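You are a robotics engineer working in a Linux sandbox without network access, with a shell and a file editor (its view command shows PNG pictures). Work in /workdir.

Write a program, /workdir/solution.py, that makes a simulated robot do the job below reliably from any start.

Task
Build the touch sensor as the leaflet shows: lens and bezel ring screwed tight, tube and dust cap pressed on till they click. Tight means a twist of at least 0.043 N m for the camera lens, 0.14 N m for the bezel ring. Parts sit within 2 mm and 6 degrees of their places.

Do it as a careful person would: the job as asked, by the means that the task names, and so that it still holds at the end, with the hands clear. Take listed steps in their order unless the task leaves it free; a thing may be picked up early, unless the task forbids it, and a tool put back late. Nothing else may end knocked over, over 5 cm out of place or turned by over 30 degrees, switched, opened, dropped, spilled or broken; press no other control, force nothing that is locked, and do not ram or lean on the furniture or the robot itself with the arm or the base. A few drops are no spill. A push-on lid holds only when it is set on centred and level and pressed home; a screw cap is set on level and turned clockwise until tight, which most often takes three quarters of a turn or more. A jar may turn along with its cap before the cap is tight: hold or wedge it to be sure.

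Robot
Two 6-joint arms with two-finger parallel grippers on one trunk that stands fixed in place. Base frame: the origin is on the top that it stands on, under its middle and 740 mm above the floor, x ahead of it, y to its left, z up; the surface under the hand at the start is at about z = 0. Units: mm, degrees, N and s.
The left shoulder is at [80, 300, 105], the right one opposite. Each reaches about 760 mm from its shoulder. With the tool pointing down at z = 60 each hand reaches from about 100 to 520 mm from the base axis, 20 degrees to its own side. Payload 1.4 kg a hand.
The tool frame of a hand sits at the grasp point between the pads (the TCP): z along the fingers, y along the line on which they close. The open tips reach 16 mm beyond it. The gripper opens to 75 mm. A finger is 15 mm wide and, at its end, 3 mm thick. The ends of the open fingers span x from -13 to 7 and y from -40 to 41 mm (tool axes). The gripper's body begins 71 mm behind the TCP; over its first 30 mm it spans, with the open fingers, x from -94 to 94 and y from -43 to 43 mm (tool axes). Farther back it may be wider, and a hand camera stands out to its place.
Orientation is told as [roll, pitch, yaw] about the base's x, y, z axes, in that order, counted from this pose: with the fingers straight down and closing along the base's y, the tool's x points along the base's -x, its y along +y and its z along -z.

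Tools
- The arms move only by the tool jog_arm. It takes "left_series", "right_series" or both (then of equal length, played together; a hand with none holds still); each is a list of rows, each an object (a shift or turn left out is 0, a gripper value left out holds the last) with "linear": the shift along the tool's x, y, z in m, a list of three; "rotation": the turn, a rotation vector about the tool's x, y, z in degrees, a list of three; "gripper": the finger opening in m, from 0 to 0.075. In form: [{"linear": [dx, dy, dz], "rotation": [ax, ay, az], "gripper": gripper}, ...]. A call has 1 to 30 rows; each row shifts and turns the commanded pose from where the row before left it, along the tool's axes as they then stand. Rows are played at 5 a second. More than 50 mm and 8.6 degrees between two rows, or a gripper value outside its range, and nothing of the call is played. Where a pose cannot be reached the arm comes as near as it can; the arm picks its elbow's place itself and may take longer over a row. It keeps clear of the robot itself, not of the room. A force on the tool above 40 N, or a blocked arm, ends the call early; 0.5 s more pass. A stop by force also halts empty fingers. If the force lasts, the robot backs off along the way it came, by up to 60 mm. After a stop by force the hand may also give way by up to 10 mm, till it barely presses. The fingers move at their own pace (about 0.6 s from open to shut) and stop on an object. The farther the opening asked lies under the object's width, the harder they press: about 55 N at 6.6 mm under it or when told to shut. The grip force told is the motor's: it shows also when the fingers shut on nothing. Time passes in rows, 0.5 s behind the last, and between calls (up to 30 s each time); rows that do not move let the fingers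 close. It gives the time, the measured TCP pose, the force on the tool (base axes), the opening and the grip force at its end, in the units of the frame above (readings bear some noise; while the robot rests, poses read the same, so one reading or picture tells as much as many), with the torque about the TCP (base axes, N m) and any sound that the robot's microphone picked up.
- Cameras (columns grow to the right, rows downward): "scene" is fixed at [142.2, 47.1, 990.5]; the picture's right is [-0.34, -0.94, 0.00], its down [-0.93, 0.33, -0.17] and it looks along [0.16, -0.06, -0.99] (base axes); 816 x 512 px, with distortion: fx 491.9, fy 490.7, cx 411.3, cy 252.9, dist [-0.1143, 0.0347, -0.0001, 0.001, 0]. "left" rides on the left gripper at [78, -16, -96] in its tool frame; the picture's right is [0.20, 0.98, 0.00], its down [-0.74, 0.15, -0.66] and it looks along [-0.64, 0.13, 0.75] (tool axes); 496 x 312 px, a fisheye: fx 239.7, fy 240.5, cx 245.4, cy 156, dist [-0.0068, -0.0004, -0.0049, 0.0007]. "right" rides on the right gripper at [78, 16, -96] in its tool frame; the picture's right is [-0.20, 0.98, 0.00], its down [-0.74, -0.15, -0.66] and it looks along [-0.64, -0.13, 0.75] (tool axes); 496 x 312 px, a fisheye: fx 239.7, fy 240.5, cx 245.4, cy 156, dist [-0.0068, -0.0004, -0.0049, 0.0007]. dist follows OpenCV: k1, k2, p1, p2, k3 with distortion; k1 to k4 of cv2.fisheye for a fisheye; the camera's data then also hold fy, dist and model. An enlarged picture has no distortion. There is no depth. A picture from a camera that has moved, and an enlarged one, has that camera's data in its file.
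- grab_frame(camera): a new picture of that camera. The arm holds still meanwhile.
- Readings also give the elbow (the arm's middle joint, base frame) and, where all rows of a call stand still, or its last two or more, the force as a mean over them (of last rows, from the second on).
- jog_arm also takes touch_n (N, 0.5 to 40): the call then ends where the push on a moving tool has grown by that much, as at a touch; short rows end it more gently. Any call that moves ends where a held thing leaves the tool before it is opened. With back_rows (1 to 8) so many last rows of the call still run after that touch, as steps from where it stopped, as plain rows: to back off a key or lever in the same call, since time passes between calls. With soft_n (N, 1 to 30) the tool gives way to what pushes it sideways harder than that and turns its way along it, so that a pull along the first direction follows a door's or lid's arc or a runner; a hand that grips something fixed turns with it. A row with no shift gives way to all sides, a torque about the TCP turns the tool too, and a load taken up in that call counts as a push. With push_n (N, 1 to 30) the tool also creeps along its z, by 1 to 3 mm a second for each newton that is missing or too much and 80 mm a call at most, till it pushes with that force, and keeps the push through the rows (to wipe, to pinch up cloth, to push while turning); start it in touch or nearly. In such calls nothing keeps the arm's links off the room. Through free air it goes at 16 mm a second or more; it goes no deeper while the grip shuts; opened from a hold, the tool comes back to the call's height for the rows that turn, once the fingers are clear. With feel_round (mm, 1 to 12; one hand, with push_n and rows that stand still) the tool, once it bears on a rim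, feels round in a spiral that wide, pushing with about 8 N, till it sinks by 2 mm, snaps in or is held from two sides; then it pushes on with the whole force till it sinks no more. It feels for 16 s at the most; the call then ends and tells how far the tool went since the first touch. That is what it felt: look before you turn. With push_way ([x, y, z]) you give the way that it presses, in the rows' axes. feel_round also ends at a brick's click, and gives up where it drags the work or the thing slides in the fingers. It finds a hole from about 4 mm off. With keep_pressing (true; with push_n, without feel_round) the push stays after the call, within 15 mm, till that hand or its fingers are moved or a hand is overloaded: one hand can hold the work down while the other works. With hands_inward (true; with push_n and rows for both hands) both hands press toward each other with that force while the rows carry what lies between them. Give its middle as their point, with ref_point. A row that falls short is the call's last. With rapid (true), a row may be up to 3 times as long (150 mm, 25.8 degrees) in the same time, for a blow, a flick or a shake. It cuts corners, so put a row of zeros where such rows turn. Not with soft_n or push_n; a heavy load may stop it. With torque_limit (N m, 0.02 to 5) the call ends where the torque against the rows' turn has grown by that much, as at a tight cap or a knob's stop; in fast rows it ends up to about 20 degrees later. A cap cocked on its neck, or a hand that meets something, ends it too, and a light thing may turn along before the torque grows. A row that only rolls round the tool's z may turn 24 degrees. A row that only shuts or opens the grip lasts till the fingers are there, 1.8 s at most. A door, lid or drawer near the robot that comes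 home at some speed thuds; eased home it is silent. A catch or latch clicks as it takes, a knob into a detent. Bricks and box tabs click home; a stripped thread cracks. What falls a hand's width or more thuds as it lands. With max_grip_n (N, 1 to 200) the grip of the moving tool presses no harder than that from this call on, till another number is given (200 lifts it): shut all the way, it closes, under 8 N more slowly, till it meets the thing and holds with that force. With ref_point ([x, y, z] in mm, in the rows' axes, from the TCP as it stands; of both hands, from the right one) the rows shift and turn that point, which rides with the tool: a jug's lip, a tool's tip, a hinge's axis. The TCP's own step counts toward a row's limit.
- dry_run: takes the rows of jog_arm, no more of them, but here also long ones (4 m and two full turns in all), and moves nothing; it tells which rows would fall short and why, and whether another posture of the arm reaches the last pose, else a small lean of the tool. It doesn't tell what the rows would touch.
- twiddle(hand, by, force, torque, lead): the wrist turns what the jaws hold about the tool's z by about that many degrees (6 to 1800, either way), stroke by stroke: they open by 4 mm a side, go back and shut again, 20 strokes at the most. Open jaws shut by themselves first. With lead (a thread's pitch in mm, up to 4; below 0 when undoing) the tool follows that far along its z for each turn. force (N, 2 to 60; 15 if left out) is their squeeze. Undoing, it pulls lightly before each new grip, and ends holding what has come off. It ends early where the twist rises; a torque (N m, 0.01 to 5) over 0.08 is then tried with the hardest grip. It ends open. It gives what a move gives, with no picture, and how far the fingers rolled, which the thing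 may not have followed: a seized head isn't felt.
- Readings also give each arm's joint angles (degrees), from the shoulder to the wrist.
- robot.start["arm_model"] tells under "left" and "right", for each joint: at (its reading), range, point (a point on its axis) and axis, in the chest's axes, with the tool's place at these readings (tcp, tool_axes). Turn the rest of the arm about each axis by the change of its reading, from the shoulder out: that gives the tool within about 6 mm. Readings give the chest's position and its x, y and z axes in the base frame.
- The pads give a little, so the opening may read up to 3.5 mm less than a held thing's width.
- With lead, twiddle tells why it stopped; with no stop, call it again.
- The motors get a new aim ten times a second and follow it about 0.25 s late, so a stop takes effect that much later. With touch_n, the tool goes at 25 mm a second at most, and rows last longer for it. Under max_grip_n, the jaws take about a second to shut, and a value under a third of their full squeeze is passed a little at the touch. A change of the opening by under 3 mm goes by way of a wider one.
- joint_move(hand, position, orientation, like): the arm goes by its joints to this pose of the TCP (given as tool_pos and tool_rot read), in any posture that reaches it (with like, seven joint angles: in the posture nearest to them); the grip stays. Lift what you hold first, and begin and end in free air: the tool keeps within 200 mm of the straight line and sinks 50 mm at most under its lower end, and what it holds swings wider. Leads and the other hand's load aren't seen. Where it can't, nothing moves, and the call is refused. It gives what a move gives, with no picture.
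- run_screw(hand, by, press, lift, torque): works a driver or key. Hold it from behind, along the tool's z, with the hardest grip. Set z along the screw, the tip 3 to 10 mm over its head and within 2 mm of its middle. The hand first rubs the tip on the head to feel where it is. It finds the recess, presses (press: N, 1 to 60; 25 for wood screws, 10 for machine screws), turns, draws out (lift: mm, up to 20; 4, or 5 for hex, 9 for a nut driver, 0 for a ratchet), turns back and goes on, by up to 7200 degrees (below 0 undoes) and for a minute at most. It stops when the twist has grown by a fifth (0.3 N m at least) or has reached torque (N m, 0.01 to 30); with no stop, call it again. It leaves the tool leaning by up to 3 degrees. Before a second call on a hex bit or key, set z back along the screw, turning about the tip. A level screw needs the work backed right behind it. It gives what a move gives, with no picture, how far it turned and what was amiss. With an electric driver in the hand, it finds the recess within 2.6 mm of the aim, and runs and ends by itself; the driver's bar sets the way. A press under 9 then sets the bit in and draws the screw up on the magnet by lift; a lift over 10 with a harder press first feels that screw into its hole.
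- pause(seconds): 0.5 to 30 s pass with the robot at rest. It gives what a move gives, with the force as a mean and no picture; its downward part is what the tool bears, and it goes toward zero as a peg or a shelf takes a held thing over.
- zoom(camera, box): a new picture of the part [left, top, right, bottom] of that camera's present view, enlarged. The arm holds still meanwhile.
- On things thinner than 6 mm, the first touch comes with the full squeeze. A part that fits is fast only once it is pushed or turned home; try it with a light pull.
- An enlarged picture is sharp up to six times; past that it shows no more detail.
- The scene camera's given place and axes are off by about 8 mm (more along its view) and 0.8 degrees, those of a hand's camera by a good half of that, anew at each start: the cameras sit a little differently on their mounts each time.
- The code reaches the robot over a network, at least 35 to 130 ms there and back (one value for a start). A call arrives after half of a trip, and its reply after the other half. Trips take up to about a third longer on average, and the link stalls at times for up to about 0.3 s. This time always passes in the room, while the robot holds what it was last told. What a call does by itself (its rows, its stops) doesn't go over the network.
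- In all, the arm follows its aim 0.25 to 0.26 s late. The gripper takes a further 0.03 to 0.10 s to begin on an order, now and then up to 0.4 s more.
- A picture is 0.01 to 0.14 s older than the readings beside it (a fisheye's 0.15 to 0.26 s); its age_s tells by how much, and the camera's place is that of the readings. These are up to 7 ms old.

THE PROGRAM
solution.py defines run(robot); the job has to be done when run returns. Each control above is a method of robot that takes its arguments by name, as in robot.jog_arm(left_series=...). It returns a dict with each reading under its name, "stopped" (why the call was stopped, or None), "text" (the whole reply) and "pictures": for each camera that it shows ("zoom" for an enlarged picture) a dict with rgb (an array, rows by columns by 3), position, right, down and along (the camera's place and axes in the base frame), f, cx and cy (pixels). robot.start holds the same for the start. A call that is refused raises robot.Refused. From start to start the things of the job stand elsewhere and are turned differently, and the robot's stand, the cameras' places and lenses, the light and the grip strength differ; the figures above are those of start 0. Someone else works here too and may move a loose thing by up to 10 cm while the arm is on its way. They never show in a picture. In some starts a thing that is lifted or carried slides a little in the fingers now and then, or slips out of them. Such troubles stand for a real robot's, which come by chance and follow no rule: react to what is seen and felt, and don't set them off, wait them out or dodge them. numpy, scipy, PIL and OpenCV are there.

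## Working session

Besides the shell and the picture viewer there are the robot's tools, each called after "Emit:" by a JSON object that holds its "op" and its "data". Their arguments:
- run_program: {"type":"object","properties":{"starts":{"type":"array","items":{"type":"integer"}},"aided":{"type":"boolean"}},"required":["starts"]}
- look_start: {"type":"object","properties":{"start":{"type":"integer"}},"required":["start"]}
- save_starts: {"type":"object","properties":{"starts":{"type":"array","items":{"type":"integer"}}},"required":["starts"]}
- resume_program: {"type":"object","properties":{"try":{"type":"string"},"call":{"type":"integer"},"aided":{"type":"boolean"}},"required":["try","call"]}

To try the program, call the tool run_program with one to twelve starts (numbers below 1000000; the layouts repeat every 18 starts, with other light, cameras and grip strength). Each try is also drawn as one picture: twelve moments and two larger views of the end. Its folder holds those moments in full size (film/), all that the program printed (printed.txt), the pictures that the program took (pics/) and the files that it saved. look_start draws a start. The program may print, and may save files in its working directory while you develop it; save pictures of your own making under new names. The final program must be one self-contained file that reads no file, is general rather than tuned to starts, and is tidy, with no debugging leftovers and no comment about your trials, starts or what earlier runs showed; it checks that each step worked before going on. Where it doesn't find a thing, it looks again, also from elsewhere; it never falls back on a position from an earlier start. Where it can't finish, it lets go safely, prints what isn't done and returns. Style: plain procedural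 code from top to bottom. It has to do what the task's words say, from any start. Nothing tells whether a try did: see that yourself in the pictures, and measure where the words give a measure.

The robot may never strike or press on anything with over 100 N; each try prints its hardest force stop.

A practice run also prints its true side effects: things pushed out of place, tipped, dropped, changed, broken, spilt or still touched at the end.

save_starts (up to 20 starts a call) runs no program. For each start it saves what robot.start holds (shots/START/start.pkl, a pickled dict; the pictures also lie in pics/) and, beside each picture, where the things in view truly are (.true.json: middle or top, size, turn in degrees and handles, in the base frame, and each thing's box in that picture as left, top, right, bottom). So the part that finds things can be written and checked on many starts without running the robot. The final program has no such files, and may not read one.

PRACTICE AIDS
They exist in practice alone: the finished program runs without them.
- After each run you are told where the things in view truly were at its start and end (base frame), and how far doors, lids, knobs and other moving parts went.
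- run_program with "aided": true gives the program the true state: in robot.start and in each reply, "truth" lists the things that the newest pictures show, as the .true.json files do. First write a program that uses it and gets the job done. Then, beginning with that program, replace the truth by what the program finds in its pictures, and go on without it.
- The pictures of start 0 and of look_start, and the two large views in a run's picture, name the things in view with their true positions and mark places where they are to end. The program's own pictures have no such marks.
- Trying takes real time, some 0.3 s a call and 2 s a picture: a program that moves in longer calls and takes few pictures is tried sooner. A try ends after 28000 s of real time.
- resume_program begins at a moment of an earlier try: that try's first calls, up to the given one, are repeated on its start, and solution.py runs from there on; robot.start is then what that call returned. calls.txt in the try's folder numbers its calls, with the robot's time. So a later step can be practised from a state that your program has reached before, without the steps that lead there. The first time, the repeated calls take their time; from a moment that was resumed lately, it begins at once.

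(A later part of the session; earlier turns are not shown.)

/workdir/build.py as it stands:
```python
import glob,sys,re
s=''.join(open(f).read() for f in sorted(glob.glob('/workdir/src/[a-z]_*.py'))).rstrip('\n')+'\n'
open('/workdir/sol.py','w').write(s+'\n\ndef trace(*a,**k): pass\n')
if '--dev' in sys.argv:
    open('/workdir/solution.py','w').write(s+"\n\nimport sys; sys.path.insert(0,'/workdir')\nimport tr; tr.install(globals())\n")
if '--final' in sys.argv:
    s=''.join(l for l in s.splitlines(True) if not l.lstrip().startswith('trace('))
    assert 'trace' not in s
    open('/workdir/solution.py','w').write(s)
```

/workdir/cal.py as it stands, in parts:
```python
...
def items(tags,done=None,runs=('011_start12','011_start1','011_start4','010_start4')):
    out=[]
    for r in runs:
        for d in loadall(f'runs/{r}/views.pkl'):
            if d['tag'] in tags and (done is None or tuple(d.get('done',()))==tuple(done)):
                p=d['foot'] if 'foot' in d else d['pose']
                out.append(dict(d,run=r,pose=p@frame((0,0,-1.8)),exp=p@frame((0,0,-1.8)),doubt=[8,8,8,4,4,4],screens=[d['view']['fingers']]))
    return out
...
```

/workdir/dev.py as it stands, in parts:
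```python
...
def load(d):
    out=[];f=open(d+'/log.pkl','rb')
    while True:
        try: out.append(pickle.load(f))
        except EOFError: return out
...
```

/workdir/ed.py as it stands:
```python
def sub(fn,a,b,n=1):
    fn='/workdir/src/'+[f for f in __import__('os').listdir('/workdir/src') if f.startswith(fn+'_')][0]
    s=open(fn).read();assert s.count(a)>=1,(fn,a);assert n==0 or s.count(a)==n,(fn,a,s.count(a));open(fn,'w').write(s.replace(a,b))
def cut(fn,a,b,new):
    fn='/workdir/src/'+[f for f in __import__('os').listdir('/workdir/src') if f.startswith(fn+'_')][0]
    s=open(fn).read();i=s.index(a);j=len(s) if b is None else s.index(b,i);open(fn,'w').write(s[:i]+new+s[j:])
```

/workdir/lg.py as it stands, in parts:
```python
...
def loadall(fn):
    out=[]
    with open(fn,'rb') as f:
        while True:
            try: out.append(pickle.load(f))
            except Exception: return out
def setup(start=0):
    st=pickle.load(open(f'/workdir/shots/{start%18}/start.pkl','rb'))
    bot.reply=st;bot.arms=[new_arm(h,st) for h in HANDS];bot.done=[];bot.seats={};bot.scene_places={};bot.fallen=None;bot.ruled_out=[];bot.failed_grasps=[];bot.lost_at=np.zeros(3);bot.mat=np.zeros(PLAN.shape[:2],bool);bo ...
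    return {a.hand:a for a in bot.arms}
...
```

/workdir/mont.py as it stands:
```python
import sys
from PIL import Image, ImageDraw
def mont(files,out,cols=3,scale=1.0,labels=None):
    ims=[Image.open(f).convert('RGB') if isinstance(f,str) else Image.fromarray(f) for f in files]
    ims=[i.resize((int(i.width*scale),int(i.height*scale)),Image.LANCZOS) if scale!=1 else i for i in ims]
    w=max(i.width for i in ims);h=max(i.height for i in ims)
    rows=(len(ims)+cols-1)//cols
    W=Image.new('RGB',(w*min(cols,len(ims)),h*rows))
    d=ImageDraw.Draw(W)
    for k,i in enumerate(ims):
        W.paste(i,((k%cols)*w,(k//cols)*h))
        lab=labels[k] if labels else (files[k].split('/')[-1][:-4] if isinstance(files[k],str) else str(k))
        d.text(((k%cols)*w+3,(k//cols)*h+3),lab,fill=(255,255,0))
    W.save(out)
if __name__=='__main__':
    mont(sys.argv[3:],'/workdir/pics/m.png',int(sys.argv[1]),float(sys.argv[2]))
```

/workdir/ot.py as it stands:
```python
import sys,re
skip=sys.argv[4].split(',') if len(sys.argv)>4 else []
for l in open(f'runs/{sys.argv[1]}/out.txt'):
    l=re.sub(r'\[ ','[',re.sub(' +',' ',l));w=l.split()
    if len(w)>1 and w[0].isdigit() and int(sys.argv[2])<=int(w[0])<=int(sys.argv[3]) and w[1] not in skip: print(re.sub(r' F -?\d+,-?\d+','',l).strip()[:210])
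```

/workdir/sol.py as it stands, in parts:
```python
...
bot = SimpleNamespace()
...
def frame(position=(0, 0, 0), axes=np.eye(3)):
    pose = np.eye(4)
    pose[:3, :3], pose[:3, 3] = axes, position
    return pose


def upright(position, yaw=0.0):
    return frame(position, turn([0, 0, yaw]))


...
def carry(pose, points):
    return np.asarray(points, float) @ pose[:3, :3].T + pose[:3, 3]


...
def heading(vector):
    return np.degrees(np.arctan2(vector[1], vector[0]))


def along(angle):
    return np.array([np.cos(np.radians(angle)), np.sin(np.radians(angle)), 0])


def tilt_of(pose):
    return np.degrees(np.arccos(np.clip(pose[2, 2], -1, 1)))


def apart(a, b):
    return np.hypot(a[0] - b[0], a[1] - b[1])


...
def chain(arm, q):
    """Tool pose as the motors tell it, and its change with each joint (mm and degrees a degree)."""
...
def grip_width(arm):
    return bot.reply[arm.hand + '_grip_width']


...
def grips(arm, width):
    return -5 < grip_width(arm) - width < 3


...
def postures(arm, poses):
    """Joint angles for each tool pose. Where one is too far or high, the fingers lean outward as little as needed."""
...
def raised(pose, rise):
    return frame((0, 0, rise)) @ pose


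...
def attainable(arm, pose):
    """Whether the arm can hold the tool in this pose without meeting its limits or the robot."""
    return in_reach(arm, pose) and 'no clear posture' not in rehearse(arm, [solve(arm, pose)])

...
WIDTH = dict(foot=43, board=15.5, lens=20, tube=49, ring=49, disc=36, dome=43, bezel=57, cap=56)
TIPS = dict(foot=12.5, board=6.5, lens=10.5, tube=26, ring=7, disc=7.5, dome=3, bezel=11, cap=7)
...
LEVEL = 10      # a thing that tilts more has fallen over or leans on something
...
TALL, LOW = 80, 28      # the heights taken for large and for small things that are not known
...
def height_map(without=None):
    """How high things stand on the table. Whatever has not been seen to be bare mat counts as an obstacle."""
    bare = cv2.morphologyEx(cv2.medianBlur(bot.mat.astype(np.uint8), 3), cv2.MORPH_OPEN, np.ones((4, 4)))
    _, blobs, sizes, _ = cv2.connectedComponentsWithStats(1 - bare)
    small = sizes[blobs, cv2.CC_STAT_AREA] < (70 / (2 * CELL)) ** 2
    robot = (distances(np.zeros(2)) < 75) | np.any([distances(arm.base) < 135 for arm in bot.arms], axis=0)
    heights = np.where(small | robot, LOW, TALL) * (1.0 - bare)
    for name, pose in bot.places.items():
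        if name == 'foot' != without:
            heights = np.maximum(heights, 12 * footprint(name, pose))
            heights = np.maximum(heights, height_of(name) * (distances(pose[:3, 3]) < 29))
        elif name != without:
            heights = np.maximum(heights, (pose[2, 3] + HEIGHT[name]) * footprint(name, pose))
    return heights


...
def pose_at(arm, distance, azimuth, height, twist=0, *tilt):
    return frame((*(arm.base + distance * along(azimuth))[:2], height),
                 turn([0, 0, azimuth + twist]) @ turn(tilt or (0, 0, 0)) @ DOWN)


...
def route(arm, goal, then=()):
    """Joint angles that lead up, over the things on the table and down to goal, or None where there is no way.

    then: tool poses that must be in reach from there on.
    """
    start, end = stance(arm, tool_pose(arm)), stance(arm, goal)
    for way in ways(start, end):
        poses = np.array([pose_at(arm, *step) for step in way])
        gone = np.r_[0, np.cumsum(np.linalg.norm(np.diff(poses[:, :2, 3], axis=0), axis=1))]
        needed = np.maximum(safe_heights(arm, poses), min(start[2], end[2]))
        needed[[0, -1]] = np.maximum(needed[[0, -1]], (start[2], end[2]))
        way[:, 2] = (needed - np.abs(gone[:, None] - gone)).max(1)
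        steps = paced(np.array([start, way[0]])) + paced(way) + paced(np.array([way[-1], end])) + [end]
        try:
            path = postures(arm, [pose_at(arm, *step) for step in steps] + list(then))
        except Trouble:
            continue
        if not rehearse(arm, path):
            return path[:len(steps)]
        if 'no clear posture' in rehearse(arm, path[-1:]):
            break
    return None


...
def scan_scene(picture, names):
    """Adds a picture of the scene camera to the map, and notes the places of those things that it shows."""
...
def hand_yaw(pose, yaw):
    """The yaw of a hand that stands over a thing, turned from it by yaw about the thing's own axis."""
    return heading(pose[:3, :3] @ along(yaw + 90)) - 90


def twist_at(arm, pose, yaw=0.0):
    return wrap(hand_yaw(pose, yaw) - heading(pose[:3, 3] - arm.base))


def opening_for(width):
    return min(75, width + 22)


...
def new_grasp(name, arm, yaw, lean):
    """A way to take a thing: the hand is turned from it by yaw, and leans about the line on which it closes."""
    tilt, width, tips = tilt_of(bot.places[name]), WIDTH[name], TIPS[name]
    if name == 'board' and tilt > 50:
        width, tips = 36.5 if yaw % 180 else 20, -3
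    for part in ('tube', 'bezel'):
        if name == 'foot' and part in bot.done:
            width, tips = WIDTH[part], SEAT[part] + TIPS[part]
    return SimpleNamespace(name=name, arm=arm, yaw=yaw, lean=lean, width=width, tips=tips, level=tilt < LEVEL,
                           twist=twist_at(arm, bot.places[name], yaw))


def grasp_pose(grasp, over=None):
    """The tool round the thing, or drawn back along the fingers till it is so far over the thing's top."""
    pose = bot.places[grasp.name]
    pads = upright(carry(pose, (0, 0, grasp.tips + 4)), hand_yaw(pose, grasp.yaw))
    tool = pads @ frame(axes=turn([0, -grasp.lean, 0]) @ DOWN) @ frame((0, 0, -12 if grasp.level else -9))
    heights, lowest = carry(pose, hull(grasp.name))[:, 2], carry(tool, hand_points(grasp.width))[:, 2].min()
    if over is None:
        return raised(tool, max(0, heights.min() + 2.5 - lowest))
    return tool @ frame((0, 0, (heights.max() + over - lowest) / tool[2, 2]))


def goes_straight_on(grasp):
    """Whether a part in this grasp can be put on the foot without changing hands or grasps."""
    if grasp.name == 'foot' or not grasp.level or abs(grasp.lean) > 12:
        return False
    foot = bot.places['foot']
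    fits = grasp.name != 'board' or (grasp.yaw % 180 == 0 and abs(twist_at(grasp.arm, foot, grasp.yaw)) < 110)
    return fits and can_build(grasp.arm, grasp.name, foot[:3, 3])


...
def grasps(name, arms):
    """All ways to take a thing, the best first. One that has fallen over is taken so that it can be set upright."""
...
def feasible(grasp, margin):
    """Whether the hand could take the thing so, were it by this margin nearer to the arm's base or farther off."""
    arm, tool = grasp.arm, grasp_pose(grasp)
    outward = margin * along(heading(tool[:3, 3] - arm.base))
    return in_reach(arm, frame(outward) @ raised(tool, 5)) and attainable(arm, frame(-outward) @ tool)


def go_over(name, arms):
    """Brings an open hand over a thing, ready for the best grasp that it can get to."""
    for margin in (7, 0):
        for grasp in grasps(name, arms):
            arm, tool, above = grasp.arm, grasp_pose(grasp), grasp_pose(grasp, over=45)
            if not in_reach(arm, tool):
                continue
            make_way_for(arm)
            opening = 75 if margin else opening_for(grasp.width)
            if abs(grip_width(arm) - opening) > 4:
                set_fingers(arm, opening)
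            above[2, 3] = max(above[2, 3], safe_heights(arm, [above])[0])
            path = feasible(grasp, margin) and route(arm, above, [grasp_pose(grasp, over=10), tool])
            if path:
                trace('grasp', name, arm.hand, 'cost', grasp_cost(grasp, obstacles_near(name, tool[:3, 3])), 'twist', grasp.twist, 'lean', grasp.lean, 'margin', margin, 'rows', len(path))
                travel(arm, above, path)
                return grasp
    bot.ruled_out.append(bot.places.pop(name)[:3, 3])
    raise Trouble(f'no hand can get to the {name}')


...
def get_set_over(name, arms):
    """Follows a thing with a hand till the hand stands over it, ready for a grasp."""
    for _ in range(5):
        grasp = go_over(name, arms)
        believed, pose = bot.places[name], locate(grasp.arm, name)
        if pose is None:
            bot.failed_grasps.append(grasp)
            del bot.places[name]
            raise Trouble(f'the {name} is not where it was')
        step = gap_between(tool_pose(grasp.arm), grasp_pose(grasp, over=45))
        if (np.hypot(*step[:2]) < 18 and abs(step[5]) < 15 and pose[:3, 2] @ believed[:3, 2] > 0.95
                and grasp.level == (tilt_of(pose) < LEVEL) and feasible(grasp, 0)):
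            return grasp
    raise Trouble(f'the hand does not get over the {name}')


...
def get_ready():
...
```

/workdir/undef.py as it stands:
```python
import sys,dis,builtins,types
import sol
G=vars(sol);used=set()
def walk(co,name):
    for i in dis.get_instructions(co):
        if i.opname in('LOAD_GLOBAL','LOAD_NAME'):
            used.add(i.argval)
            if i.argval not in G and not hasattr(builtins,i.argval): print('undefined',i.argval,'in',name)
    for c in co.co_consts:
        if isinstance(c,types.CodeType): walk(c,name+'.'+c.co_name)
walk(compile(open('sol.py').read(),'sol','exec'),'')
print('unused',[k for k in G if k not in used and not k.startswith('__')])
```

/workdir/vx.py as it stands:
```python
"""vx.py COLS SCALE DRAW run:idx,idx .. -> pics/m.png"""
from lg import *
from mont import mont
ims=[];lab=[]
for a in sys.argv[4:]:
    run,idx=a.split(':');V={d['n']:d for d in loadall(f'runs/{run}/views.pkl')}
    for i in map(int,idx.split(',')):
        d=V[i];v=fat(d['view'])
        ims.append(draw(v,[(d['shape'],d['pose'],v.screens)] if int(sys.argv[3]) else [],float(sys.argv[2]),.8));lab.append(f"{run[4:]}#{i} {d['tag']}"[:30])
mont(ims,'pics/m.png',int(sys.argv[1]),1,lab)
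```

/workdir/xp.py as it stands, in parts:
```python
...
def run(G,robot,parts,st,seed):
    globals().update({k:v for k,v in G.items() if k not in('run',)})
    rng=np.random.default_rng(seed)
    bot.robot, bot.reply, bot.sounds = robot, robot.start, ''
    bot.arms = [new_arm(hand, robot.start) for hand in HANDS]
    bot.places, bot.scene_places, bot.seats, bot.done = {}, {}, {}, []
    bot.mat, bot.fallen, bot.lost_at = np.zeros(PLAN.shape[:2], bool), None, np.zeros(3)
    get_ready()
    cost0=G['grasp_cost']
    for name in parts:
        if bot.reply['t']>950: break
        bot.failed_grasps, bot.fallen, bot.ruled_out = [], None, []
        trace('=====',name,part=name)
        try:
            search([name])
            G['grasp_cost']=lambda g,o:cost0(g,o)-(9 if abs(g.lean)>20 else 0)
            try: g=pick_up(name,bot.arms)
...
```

View /workdir/pics/m.png

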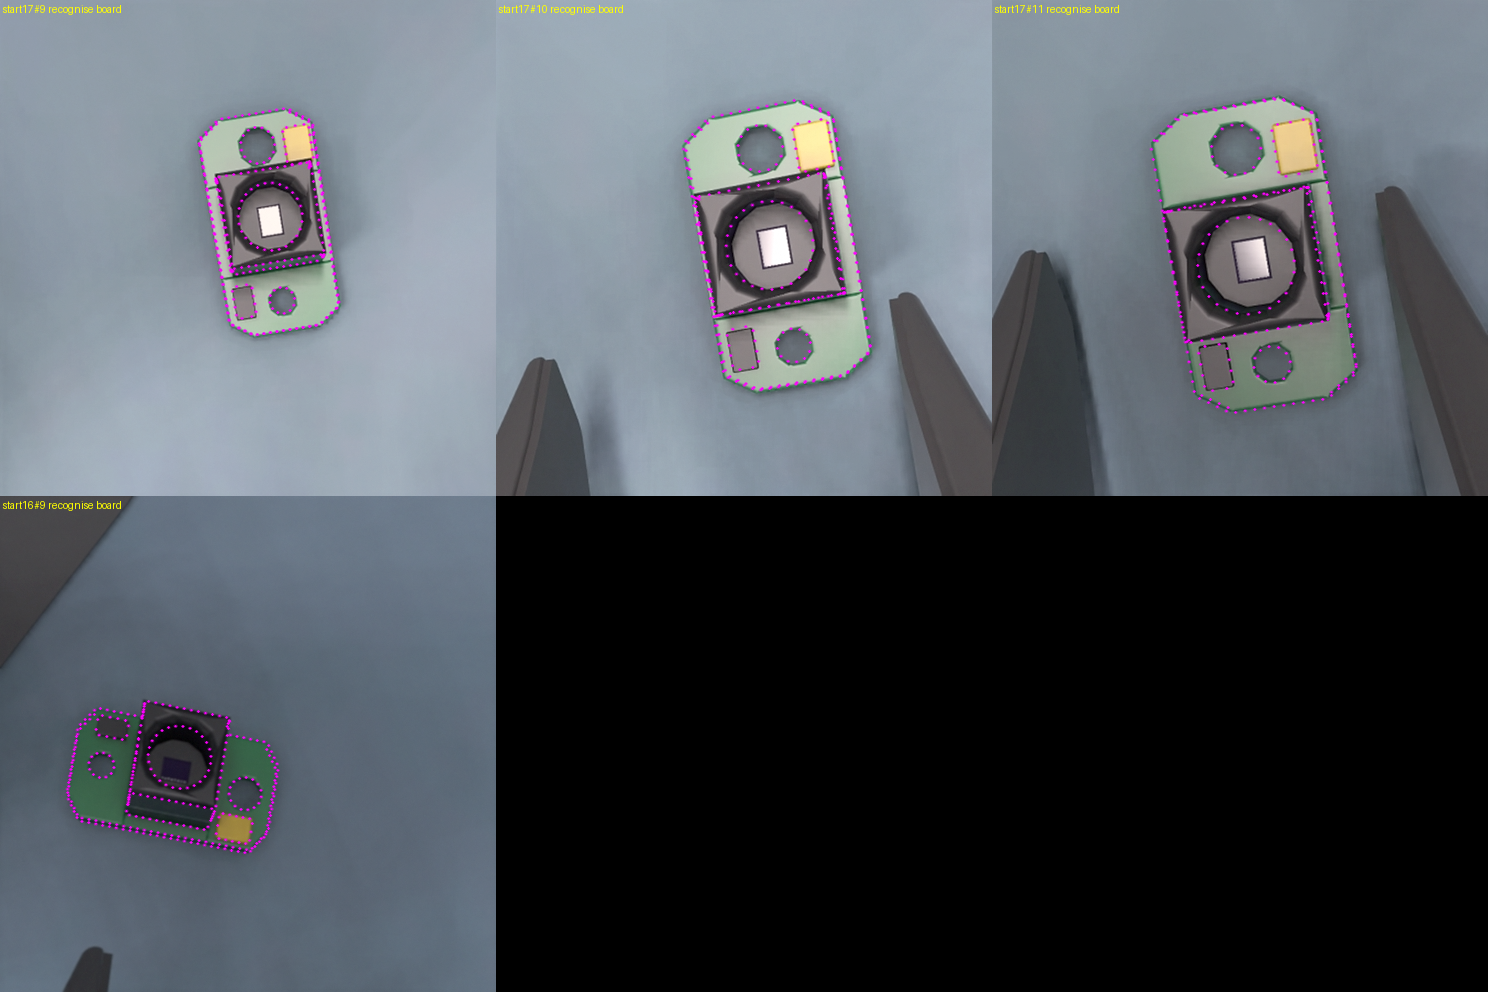

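```bash
cd /workdir && python - <<'EOF'
from ed import *
sub('g',"""            path = postures(arm, [pose_at(arm, *step) for step in steps] + list(then))
""","""            path = postures(arm, [pose_at(arm, *step) for step in steps]) + postures(arm, then)
""")
sub('b',"return -5 < grip_width(arm) - width < 3","return abs(grip_width(arm) - width) < 5")
sub('h',"""    tilt, width, tips = tilt_of(bot.places[name]), WIDTH[name], TIPS[name]
    if name == 'board' and tilt > 50:
        width, tips = 36.5 if yaw % 180 else 20, -3
""","""    tilt, width, tips = tilt_of(bot.places[name]), WIDTH[name], TIPS[name]
    if name == 'board':
        width, tips = (36.5 if yaw % 180 else 20, -3) if tilt > 50 else (width, tips + abs(lean) / 16)
""")
sub('h','''    """A way to take a thing: the hand is turned from it by yaw, and leans about the line on which it closes."""''',
'''    """A way to take a thing: the hand is turned from it by yaw, and leans about the line on which it closes.

    Close to the arm's base, the fingers may stay short of the thing's middle.
    """''')
sub('h',"twist=twist_at(arm, bot.places[name], yaw))","twist=twist_at(arm, bot.places[name], yaw), short=0)")
sub('h',"""    pads = upright(carry(pose, (0, 0, grasp.tips + 4)), hand_yaw(pose, grasp.yaw))
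""","""    outward = grasp.short * along(heading(pose[:3, 3] - grasp.arm.base))
    pads = upright(carry(pose, (0, 0, grasp.tips + 4)) + outward, hand_yaw(pose, grasp.yaw))
""")
sub('h',"""    for margin in (7, 0):
        for grasp in grasps(name, arms):
""","""    options = grasps(name, arms)
    for margin, short in ((7, 0), (0, 0), (0, 5), (0, 10), (0, 25)):
        for grasp in options:
            grasp.short = short
""")
sub('h',"'margin', margin, 'rows'","'margin', margin - short, 'rows'")
sub('h',"""    for _ in range(5):
        grasp = go_over(name, arms)""","""    for looks in range(5):
        grasp = go_over(name, arms)""")
sub('h',"""and grasp.level == (tilt_of(pose) < LEVEL) and feasible(grasp, 0)):""","""and grasp.level == (tilt_of(pose) < LEVEL) and grasp.short <= 10 * (looks > 0) and feasible(grasp, 0)):""")
sub('h',"if grasp.name == 'foot' or not grasp.level or abs(grasp.lean) > 12:","if grasp.name == 'foot' or not grasp.level or abs(grasp.lean) > 12 or grasp.short:")
s=open('xp.py').read()
s=s.replace("    get_ready()\n","    bot.first_scene=None;bot.touched=None\n    get_ready()\n")
open('xp.py','w').write(s)
s=open('lg.py').read()
s=s.replace("bot.sounds=''","bot.sounds='';bot.first_scene=None;bot.touched=None")
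open('lg.py','w').write(s)
EOF
python build.py --dev && python undef.py
for x in "020_start4 985 1010" "020_start7 40 70" "020_start8 415 440" "020_start7 405 430"; do echo == $x; python ot.py $x lying,mount,candidate,scene,mark 2>/dev/null | cut -c1-200 | head -16; done
```

```text
unused ['run']
== 020_start4 985 1010
986 recognise cap 8 [0.2 0.3 -0.5 -0.2 -0.1 0. ] 0.69 #117 | 338,-188 z0 y141 t0 y-8
988 recognise cap 5 [-0. 0.8 -0. 0.3 -0. 0. ] 0.71 #118 | 338,-188 z0 y141 t0 y-8
995 settled 5 [0.7 2.8 -6.3 0.8 0. 0.4] | 338,-188 z0 y141 t0 y-8
995 PRINT cap: the fingers do not get round the cap | 338,-188 z0 y141 t0 y-8
999 foot spot [131.7 83.1] 1 [140. 24.] 3.40 86.36 | 338,-188 z0 y141 t0 y-8
999 grasp cap right cost 8.70 twist 30.00 lean 0 margin 7 rows 9 | 338,-188 z0 y141 t0 y-8
== 020_start7 40 70
43 recognise board 8 [-0.5 0.6 -2.6 0.4 -0.6 0.2] 0.60 #10 | 208,-312 z0 y-152 t0 y178
44 NOTE jog_arm ["right hand out of reach, approached as far as the arm can: row 3 (row 3: the arm would meet the robot's body; short by 5.0 mm and 0.0 degrees)"] | 208,-312 z0 y-152 t0 y178
45 recognise board 5 [-0.5 -0.3 1.4 -0.1 0.2 -0.2] 0.55 #11 | 208,-312 z0 y-152 t0 y178
46 NOTE jog_arm ["right hand out of reach, approached as far as the arm can: row 1 (row 1: the arm would meet the robot's body; short by 10.0 mm and 1.0 degrees)"] | 208,-312 z0 y-152 t0 y178
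48 NOTE jog_arm ["right hand out of reach, approached as far as the arm can: row 1 (row 1: the arm would meet the robot's body; short by 12.0 mm and 2.0 degrees)"] | 208,-312 z0 y-152 t0 y178
49 NOTE jog_arm ["right hand out of reach, approached as far as the arm can: row 1 (row 1: the arm would meet the robot's body; short by 13.0 mm and 2.0 degrees)"] | 208,-312 z0 y-152 t0 y178
51 NOTE jog_arm ["right hand out of reach, approached as far as the arm can: row 1 (row 1: the arm would meet the robot's body; short by 13.0 mm and 2.0 degrees)"] | 208,-312 z0 y-152 t0 y178
52 NOTE jog_arm ["right hand out of reach, approached as far as the arm can: row 1 (row 1: the arm would meet the robot's body; short by 15.0 mm and 3.0 degrees)"] | 208,-312 z0 y-152 t0 y178
54 NOTE jog_arm ["right hand out of reach, approached as far as the arm can: row 1 (row 1: the arm would meet the robot's body; short by 15.0 mm and 3.0 degrees)"] | 208,-312 z0 y-152 t0 y178
55 settled 5 [-0.7 0.8 -7.6 0.1 -0.2 0.3] | 208,-312 z0 y-152 t0 y178
55 PRINT board: the fingers do not get round the board | 208,-312 z0 y-152 t0 y178
60 foot spot [224.6 80.7] 1 [204. 44.] 3.28 111.09 | 208,-312 z0 y-152 t0 y178
61 grasp board right cost 4.01 twist 33.60 lean -12 margin 7 rows 4 | 208,-312 z0 y-152 t0 y178
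== 020_start8 415 440
419 recognise ring 14 [0.5 5.1 -2.4 0.5 0.2 -0. ] 0.66 #53 | 354,266 z0 y75 t0 y-4
422 recognise ring 8 [0. -0.8 -0.4 -0.2 -0. 0. ] 0.63 #54 | 354,266 z0 y75 t0 y-4
424 recognise ring 5 [0.1 -0.2 0.4 -0. 0.1 0. ] 0.62 #55 | 354,266 z0 y75 t0 y-4
431 settled 5 [0.5 -0.6 -6.7 -0.4 0.1 -0.1] | 354,266 z0 y75 t0 y-4
431 PRINT ring: the fingers do not get round the ring | 354,266 z0 y75 t0 y-4
435 foot spot [159.5 13.9] 0 [160. 12.] 3.01 100.00 | 354,266 z0 y75 t0 y-4
435 grasp ring left cost 2.22 twist -30.00 lean 0 margin 7 rows 8 | 354,266 z0 y75 t0 y-4
== 020_start7 405 430
405 turn 47.33 0.01 18.40 [-1.6 -1.8 1.9 1.4 0.5 -0.5] [-1.6, 1.0, 1.3] | rel 1.0,0.0 z31 y53 t2 y178
406 turn 28.02 0.06 18.40 [-1.7 -2.3 2.5 1.7 -0.1 -0.6] [-1.1, 1.2, 1.3] | rel 1.0,1.0 z31 y34 t3 y178
407 turn 8.68 0.07 18.40 [-1.9 -2.4 2.8 1.7 -0.9 -0.7] [-0.8, 1.3, 0.5] | rel 1.0,1.0 z31 y14 t3 y178
409 turn -9.98 0.17 18.40 [-2.2 -1.6 3.2 1.6 -1.4 -0.6] [1.1, -1.2, 1.2] | rel 1.0,0.0 z31 y-2 t3 y178
410 turn -14.63 0.24 18.40 [-2.4 -1. 3.1 1.6 -1.5 -0.5] [1.4, -1.3, 1.5] | rel 1.0,0.0 z31 y-3 t2 y178
413 ===== tube | 8,-99 z0 y69 t0 y178
413 foot spot [223.8 80.9] 1 [216. 40.] 3.28 98.30 | 8,-99 z0 y69 t0 y178
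417 NOTE dry_run ["left hand would fall short: row 1 (row 1: the arm would meet the robot's body; short by 100.0 mm and 11.0 degrees; no clear posture reaches the last pose from here; it do"] | 8,-99 
417 NOTE dry_run ["left hand would fall short: row 1 (row 1: the arm would meet the robot's body; short by 101.0 mm and 17.0 degrees; another posture of the arm reaches the last pose)"] | 8,-99 z0 y69
417 grasp tube left cost 2.24 twist -15.00 lean 0 margin 7 rows 15 | 8,-99 z0 y69 t0 y178
421 NOTE jog_arm ["left hand out of reach, approached as far as the arm can: row 10 (row 10: the arm would meet the robot's body; short by 26.0 mm and 3.0 degrees)"] | 8,-99 z0 y69 t0 y178
422 PRINT tube: a move fell short | 8,-99 z0 y69 t0 y178
425 foot spot [223.8 80.9] 1 [216. 40.] 3.28 98.30 | 8,-99 z0 y69 t0 y178
425 NOTE dry_run ["left hand would fall short: row 1 (row 1: the arm would meet the robot's body; short by 88.0 mm and 6.0 degrees; no clear posture reaches the last pose from here; it does"] | 8,-99 
425 NOTE dry_run ["left hand would fall short: row 1 (row 1: the arm would meet the robot's body; short by 89.0 mm and 8.0 degrees; another posture of the arm reaches the last pose)"] | 8,-99 z0 y69 t
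425 NOTE dry_run ["left hand would fall short: row 1, 2, 7 (row 1: the arm would meet the robot's body; short by 11.0 mm and 2.0 degrees; another posture of the arm reaches the last pose)"] | 8,-99 z0
```

```bash
cd /workdir && cat > fl.py <<'EOF'
"""fl.py RUN_startK t0 t1 hand: poses and forces"""
from lg import *
run=sys.argv[1];A=setup(int(run.split('start')[1]));h=sys.argv[4];t=0;T={}
for control,k,rep,aim in loadall(f'runs/{run}/log.pkl'):
    if 't' in rep: t=rep['t']
    for x in rep.get('truth',()): T[x['name']]=x
    if float(sys.argv[2])<=t<=float(sys.argv[3]) and 'left_tool_pos' in rep:
        print(f'{t:.1f}',control,rep[h+'_tool_pos'],rep[h+'_tool_rot'],'F',rep[h+'_wrist_force'],rep[h+'_grip_width'],'aim',chain(A[h],aim[h])[0][:3,3].round(1))
    if t>float(sys.argv[3]): break
p=rep[h+'_tool_pos']
print([(n,x['centre']) for n,x in T.items() if apart(x['centre'],p)<170])
EOF
python fl.py 020_start4 984 996 right; python fl.py 020_start8 420 432 left; python vx.py 3 1 1 020_start4:117,118 020_start8:54,55
```

```text
985.8 jog_arm [339.2, -183.9, 47.8] [-0.4, -0.8, 21.9] F [-0.3, -0.7, 1.9] 74.4 aim [ 338.7 -185.    89.5]
988.2 jog_arm [338.6, -184.7, 28.4] [-1.2, -0.4, 22.0] F [0.2, 0.5, 4.9] 74.3 aim [ 337.2 -184.    40.5]
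989.5 jog_arm [338.8, -184.0, 28.0] [-1.2, -0.5, 21.8] F [-0.9, -0.3, 4.4] 74.4 aim [ 337.2 -184.1   17.8]
990.4 jog_arm [338.9, -183.8, 27.8] [-1.1, -0.5, 21.8] F [-0.9, -0.2, 5.2] 74.6 aim [ 335.9 -180.7   16.3]
991.2 jog_arm [338.9, -183.8, 27.7] [-1.1, -0.5, 21.8] F [-2.1, -1.1, 6.8] 74.6 aim [ 335.8 -180.6   15.2]
992.1 jog_arm [338.9, -183.7, 27.6] [-1.2, -0.5, 21.8] F [-2.0, -1.2, 6.4] 74.6 aim [ 335.2 -180.2   13.9]
992.9 jog_arm [338.6, -183.8, 27.6] [-1.2, -0.5, 21.9] F [-2.5, -0.9, 6.8] 74.6 aim [ 334.7 -179.7   12.7]
993.8 jog_arm [338.6, -183.7, 27.6] [-1.2, -0.5, 21.9] F [-2.6, -0.4, 6.3] 74.6 aim [ 334.3 -179.3   11.4]
994.7 jog_arm [338.7, -185.1, 28.4] [-1.4, -0.5, 21.7] F [-2.5, 0.3, 1.6] 74.6 aim [ 334.1 -179.    10.4]
995.5 jog_arm [338.6, -185.3, 28.5] [-1.4, -0.4, 21.7] F [-0.6, -1.0, 0.3] 74.6 aim [ 339.6 -183.3   28.9]
[('dust cap', [338.0, -188.0, 11.0])]
420.5 jog_arm [353.7, 261.8, 90.4] [-0.9, 1.1, -7.2] F [0.3, 0.4, 0.5] 71.3 aim [353.5 262.2  90.4]
422.3 jog_arm [355.8, 266.8, 40.9] [-1.2, 0.7, -7.8] F [-0.1, -0.2, 0.9] 71.3 aim [353.5 262.2  90.4]
424.5 jog_arm [354.1, 267.1, 29.8] [-1.1, 1.0, -7.8] F [-0.5, -1.5, 7.5] 70.9 aim [352.8 268.1  33.4]
425.8 jog_arm [354.3, 266.0, 29.5] [-1.1, 0.9, -7.7] F [-1.3, -1.3, 6.3] 70.9 aim [352.3 266.3  18. ]
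426.6 jog_arm [354.4, 267.2, 29.3] [-1.0, 0.9, -7.5] F [-2.4, -1.5, 6.2] 70.9 aim [352.1 264.2  16.9]
427.4 jog_arm [354.4, 265.9, 29.3] [-1.0, 0.9, -7.7] F [-2.0, 0.0, 6.7] 71.0 aim [352.3 268.8  15.6]
428.2 jog_arm [354.4, 267.3, 29.4] [-1.0, 0.9, -7.5] F [-2.1, -2.3, 7.2] 70.9 aim [351.3 263.9  14.3]
429.0 jog_arm [354.3, 266.3, 29.1] [-1.0, 0.9, -7.6] F [-1.7, -1.7, 8.2] 70.9 aim [351.3 268.   13. ]
429.8 jog_arm [354.5, 266.9, 29.2] [-0.9, 0.9, -7.5] F [-2.4, -1.6, 10.3] 70.8 aim [350.4 264.3  11.7]
430.6 jog_arm [354.4, 267.0, 29.3] [-0.8, 0.9, -7.5] F [-1.2, -1.6, 3.2] 70.9 aim [350.3 266.8  10.4]
431.9 jog_arm [354.5, 267.1, 29.5] [-0.8, 0.8, -7.5] F [-0.3, -1.0, 0.7] 75.1 aim [355.5 266.8  30.4]
[('light ring', [354.0, 266.0, 7.0]), ('lens holder', [255.0, 205.0, 6.0])]
```

View /workdir/pics/m.png

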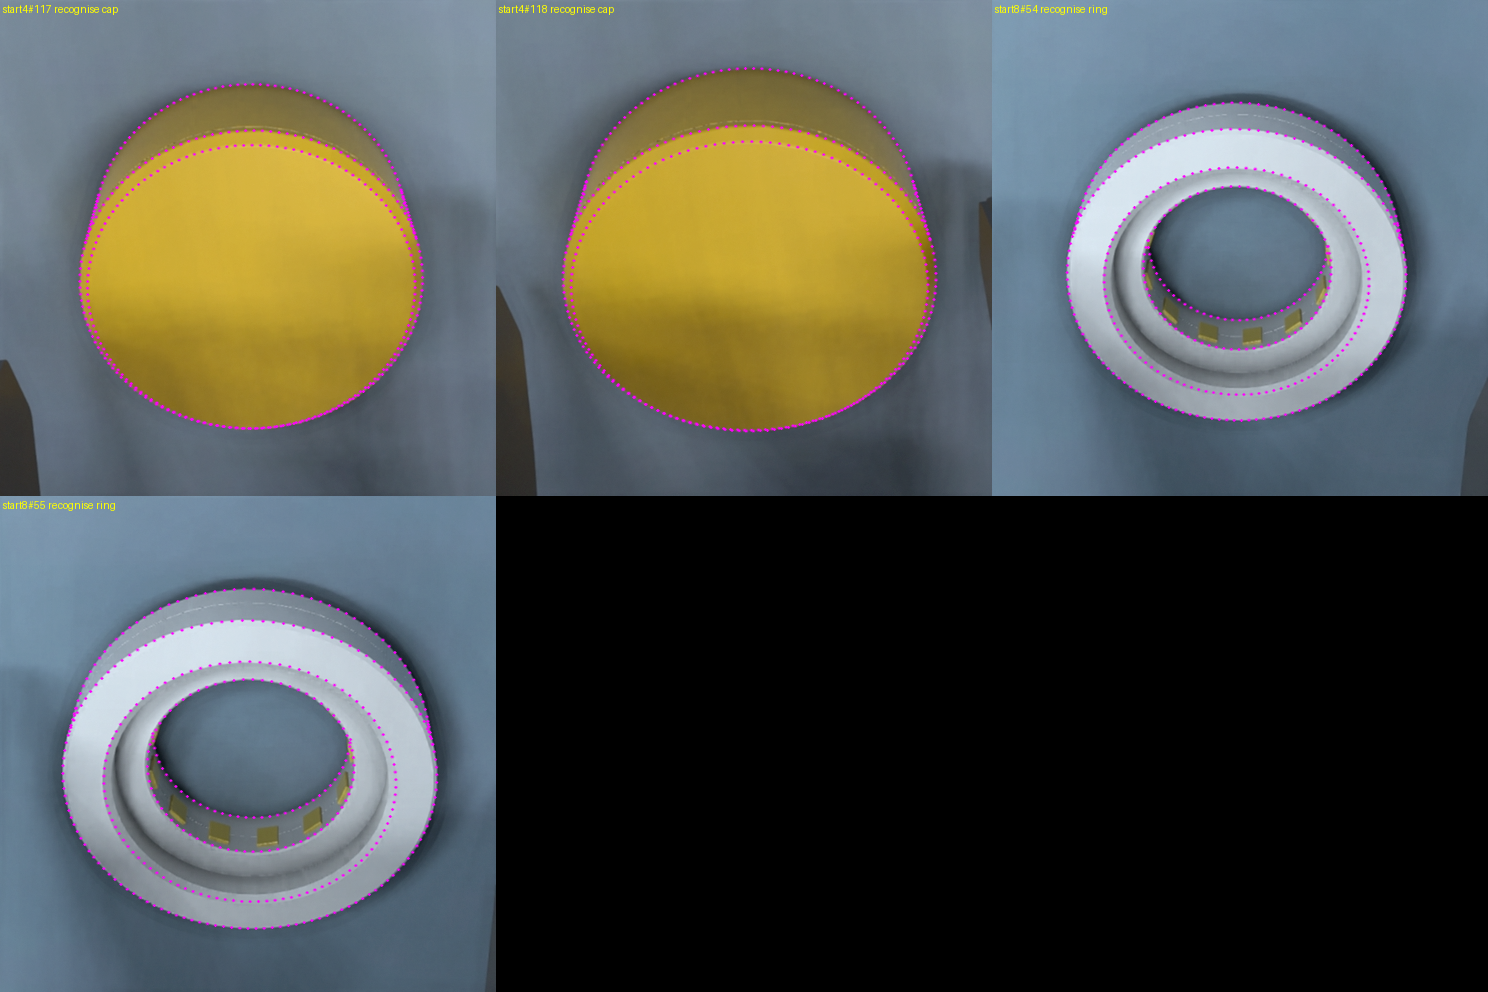

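```bash
cd /workdir && python - <<'EOF'
import json,glob
for k in (4,8):
    T=json.load(open(f'shots/{k}/pics/000_scene.true.json'));T=T if isinstance(T,list) else T.get('things',T)
    for t in T: print(k,{a:b for a,b in t.items() if a not in('box','handles')})
EOF
python - <<'EOF'
from PIL import Image
a=[Image.open(f'/workdir/runs/020_start{k}/pics/'+sorted(f for f in __import__('os').listdir(f'/workdir/runs/020_start{k}/pics') if f.endswith('scene.png'))[1]) for k in(4,8)]
m=Image.new('RGB',(1632,512));m.paste(a[0],(0,0));m.paste(a[1],(816,0));m.save('/workdir/pics/m.png')
EOF
```

```text
4 {'name': 'sensor foot', 'centre': [137.0, 86.0, 15.0], 'size': [104.0, 84.0, 30.0], 'yaw': -1.0, 'tilt': 0, 'foot_top_z': [0.0, 30.0]}
4 {'name': 'camera board', 'centre': [370.0, 286.0, 8.0], 'size': [36.0, 20.0, 16.0], 'yaw': -138.0, 'tilt': 0, 'foot_top_z': [0.0, 16.0]}
4 {'name': 'light ring', 'centre': [216.0, 207.0, 7.0], 'size': [49.0, 49.0, 14.0], 'yaw': -104.0, 'tilt': 0, 'foot_top_z': [0.0, 14.0]}
4 {'name': 'acrylic disc', 'centre': [136.0, -52.0, 7.0], 'size': [36.0, 36.0, 14.0], 'yaw': -54.0, 'tilt': 0, 'foot_top_z': [0.0, 14.0]}
4 {'name': 'gel dome', 'centre': [252.0, -281.0, 11.0], 'size': [43.0, 43.0, 22.0], 'yaw': -136.0, 'tilt': 0, 'foot_top_z': [0.0, 22.0]}
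4 {'name': 'camera lens', 'centre': [221.0, 124.0, 10.0], 'size': [20.0, 20.0, 20.0], 'yaw': 94.0, 'tilt': 0, 'foot_top_z': [0.0, 20.0]}
4 {'name': 'sensor tube', 'centre': [322.0, 194.0, 24.0], 'size': [49.0, 49.0, 48.0], 'yaw': 30.0, 'tilt': 0, 'foot_top_z': [0.0, 48.0]}
4 {'name': 'bezel ring', 'centre': [281.0, -37.0, 17.0], 'size': [57.0, 57.0, 34.0], 'yaw': -134.0, 'tilt': 0, 'foot_top_z': [0.0, 34.0]}
4 {'name': 'dust cap', 'centre': [338.0, -188.0, 11.0], 'size': [56.0, 56.0, 21.0], 'yaw': 141.0, 'tilt': 0, 'foot_top_z': [0.0, 21.0]}
4 {'name': 'lens holder', 'centre': [255.0, 305.0, 6.0], 'size': [38.0, 38.0, 12.0], 'yaw': -90.0, 'tilt': 0, 'foot_top_z': [0.0, 12.0]}
4 {'name': 'second sensor tote', 'centre': [560.0, -360.0, 38.0], 'size': [300.0, 260.0, 75.0], 'yaw': -90.0, 'tilt': 0, 'foot_top_z': [0.0, 75.0]}
4 {'name': 'leaflet', 'centre': [612.0, 88.0, 133.0], 'size': [420.0, 193.0, 265.0], 'yaw': -86.0, 'tilt': 0, 'foot_top_z': [0.0, 265.0]}
4 {'name': 'first sensor tote', 'centre': [560.0, 560.0, 38.0], 'size': [300.0, 260.0, 75.0], 'yaw': -90.0, 'tilt': 0, 'foot_top_z': [0.0, 75.0]}
8 {'name': 'sensor foot', 'centre': [159.0, 16.0, 15.0], 'size': [104.0, 84.0, 30.0], 'yaw': -4.0, 'tilt': 0, 'foot_top_z': [0.0, 30.0]}
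8 {'name': 'camera board', 'centre': [213.0, -154.0, 8.0], 'size': [36.0, 20.0, 16.0], 'yaw': -108.0, 'tilt': 0, 'foot_top_z': [0.0, 16.0]}
8 {'name': 'light ring', 'centre': [354.0, 266.0, 7.0], 'size': [49.0, 49.0, 14.0], 'yaw': 75.0, 'tilt': 0, 'foot_top_z': [0.0, 14.0]}
8 {'name': 'acrylic disc', 'centre': [269.0, -91.0, 7.0], 'size': [36.0, 36.0, 14.0], 'yaw': 32.0, 'tilt': 0, 'foot_top_z': [0.0, 14.0]}
8 {'name': 'gel dome', 'centre': [287.0, -346.0, 11.0], 'size': [43.0, 43.0, 22.0], 'yaw': -78.0, 'tilt': 0, 'foot_top_z': [0.0, 22.0]}
8 {'name': 'camera lens', 'centre': [294.0, 34.0, 10.0], 'size': [20.0, 20.0, 20.0], 'yaw': -107.0, 'tilt': 0, 'foot_top_z': [0.0, 20.0]}
8 {'name': 'sensor tube', 'centre': [145.0, 239.0, 24.0], 'size': [49.0, 49.0, 48.0], 'yaw': -74.0, 'tilt': 0, 'foot_top_z': [0.0, 48.0]}
8 {'name': 'bezel ring', 'centre': [373.0, 11.0, 17.0], 'size': [57.0, 57.0, 34.0], 'yaw': 100.0, 'tilt': 0, 'foot_top_z': [0.0, 34.0]}
8 {'name': 'dust cap', 'centre': [332.0, -254.0, 11.0], 'size': [56.0, 56.0, 21.0], 'yaw': -173.0, 'tilt': 0, 'foot_top_z': [0.0, 21.0]}
8 {'name': 'lens holder', 'centre': [255.0, 205.0, 6.0], 'size': [38.0, 38.0, 12.0], 'yaw': -90.0, 'tilt': 0, 'foot_top_z': [0.0, 12.0]}
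8 {'name': 'first sensor tote', 'centre': [560.0, 460.0, 38.0], 'size': [300.0, 260.0, 75.0], 'yaw': -90.0, 'tilt': 0, 'foot_top_z': [0.0, 75.0]}
8 {'name': 'second sensor tote', 'centre': [560.0, -460.0, 38.0], 'size': [300.0, 260.0, 75.0], 'yaw': -90.0, 'tilt': 0, 'foot_top_z': [0.0, 75.0]}
8 {'name': 'leaflet', 'centre': [593.0, -12.0, 133.0], 'size': [420.0, 193.0, 265.0], 'yaw': -99.0, 'tilt': 0, 'foot_top_z': [0.0, 265.0]}
```

View /workdir/pics/m.png

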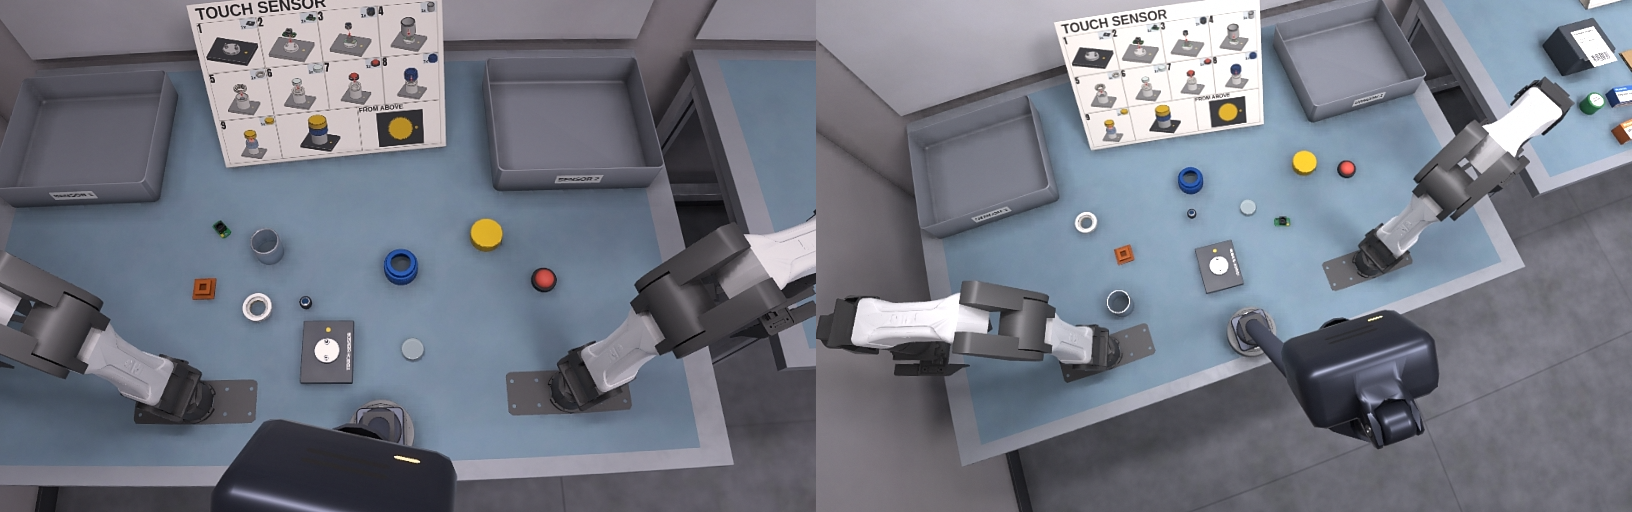

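```bash
cd /workdir && python - <<'EOF'
from ed import *
sub('g',"""    heights = np.where(small | robot, LOW, TALL) * (1.0 - bare)
""","""    overhang = cv2.dilate((1 - bare) * ~(small | robot), np.ones((7, 7))) * ~robot
    heights = np.maximum(LOW * (1.0 - bare), TALL * overhang)
""")
sub('h',"((7, 0), (0, 0), (0, 5), (0, 10), (0, 25))","((7, 0), (4, 4), (3, 9), (0, 0), (0, 10), (0, 25))")
sub('h',"attainable(arm, frame(-outward) @ tool)","attainable(arm, frame(-outward) @ raised(tool, -margin))")
sub('h',"opening = 75 if margin else opening_for(grasp.width)","opening = 75 if margin > 4 else opening_for(grasp.width)")
sub('h',"'margin', margin - short, 'rows'","'margin', margin, short, 'rows'")
sub('h',"""        if (np.hypot(*step[:2]) < 18 and abs(step[5]) < 15 and pose[:3, 2] @ believed[:3, 2] > 0.95
                and grasp.level == (tilt_of(pose) < LEVEL) and grasp.short <= 10 * (looks > 0) and feasible(grasp, 0)):
            return grasp
""","""        in_line = np.hypot(*step[:2]) < 18 and abs(step[5]) < 15
        as_thought = pose[:3, 2] @ believed[:3, 2] > 0.95 and grasp.level == (tilt_of(pose) < LEVEL)
        if in_line and as_thought and grasp.short <= (10 if looks else 0) and feasible(grasp, 0 if looks else 4):
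            return grasp
""")
EOF
python build.py --dev && python undef.py && cat > t21.py <<'EOF'
import json,glob,sys
from lg import *
from PIL import Image
def pic(f):
    d=json.load(open(f[:-3]+'json'));d['rgb']=np.array(Image.open(f).convert('RGB'));return d
ims=[]
for r in ('020_start4','020_start8','020_start16','020_start17'):
    setup(int(r.split('start')[1]))
    for f in sorted(glob.glob(f'runs/{r}/pics/*_scene.png'))[:2]: scan_scene(pic(f),[])
    H=height_map();ims.append(cv2.resize((H*3).astype(np.uint8)[::-1,::-1],None,fx=2,fy=2,interpolation=0))
cv2.imwrite('pics/m.png',np.vstack([np.hstack(ims[:2]),np.hstack(ims[2:])]))
EOF
python t21.py
```

```text
unused ['run']
```

View /workdir/pics/m.png

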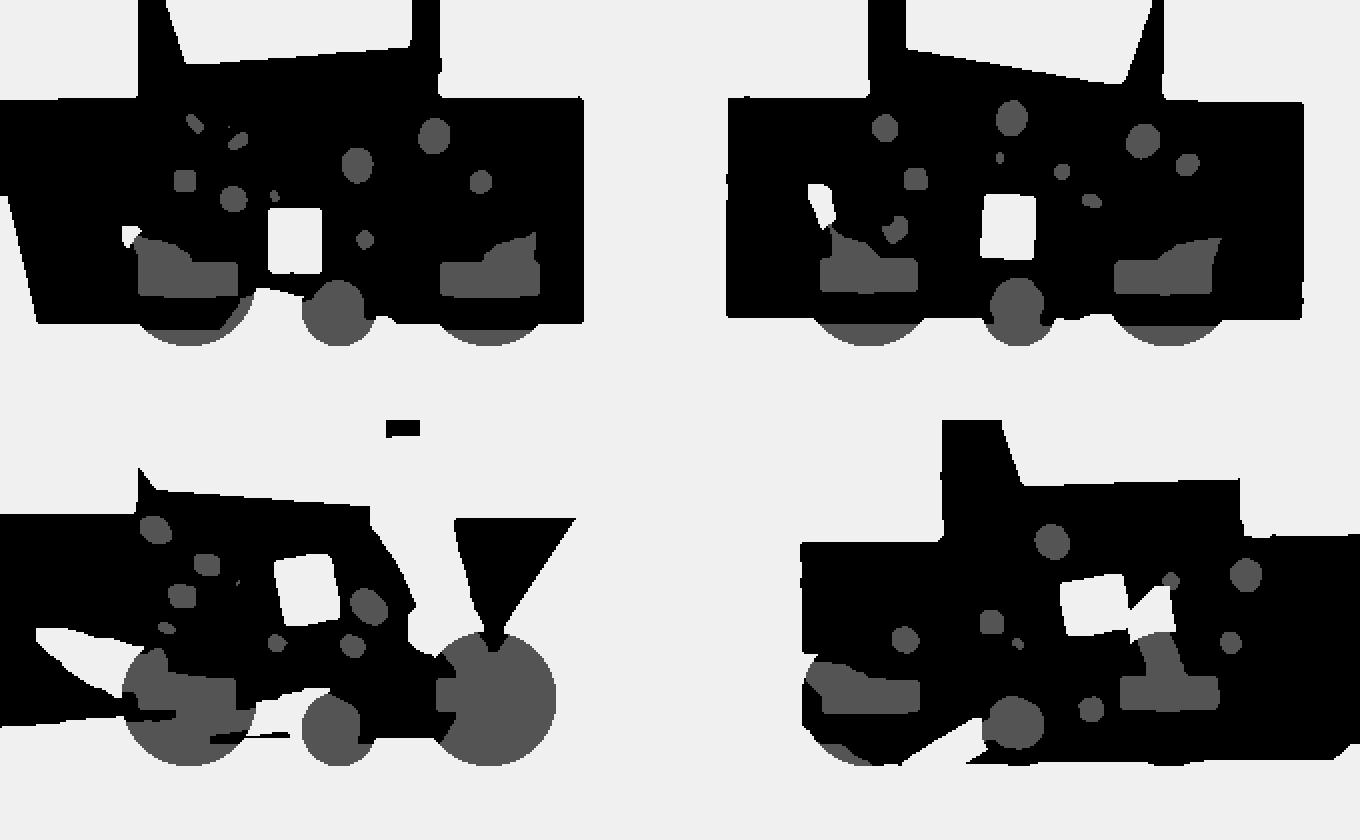

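```bash
cd /workdir && cat > mode.json <<'EOF'
{"358,-3":["tube","lens","board","cap"],"164,-70":["board","lens","tube","dome"],"279,-73":["lens","bezel","tube","ring"],"423,-143":["dome","tube","board","disc"],"228,28":["lens","tube","board","bezel"],"379,-6":["cap","board","lens","tube"]}
EOF
```

```text
(no output)
```

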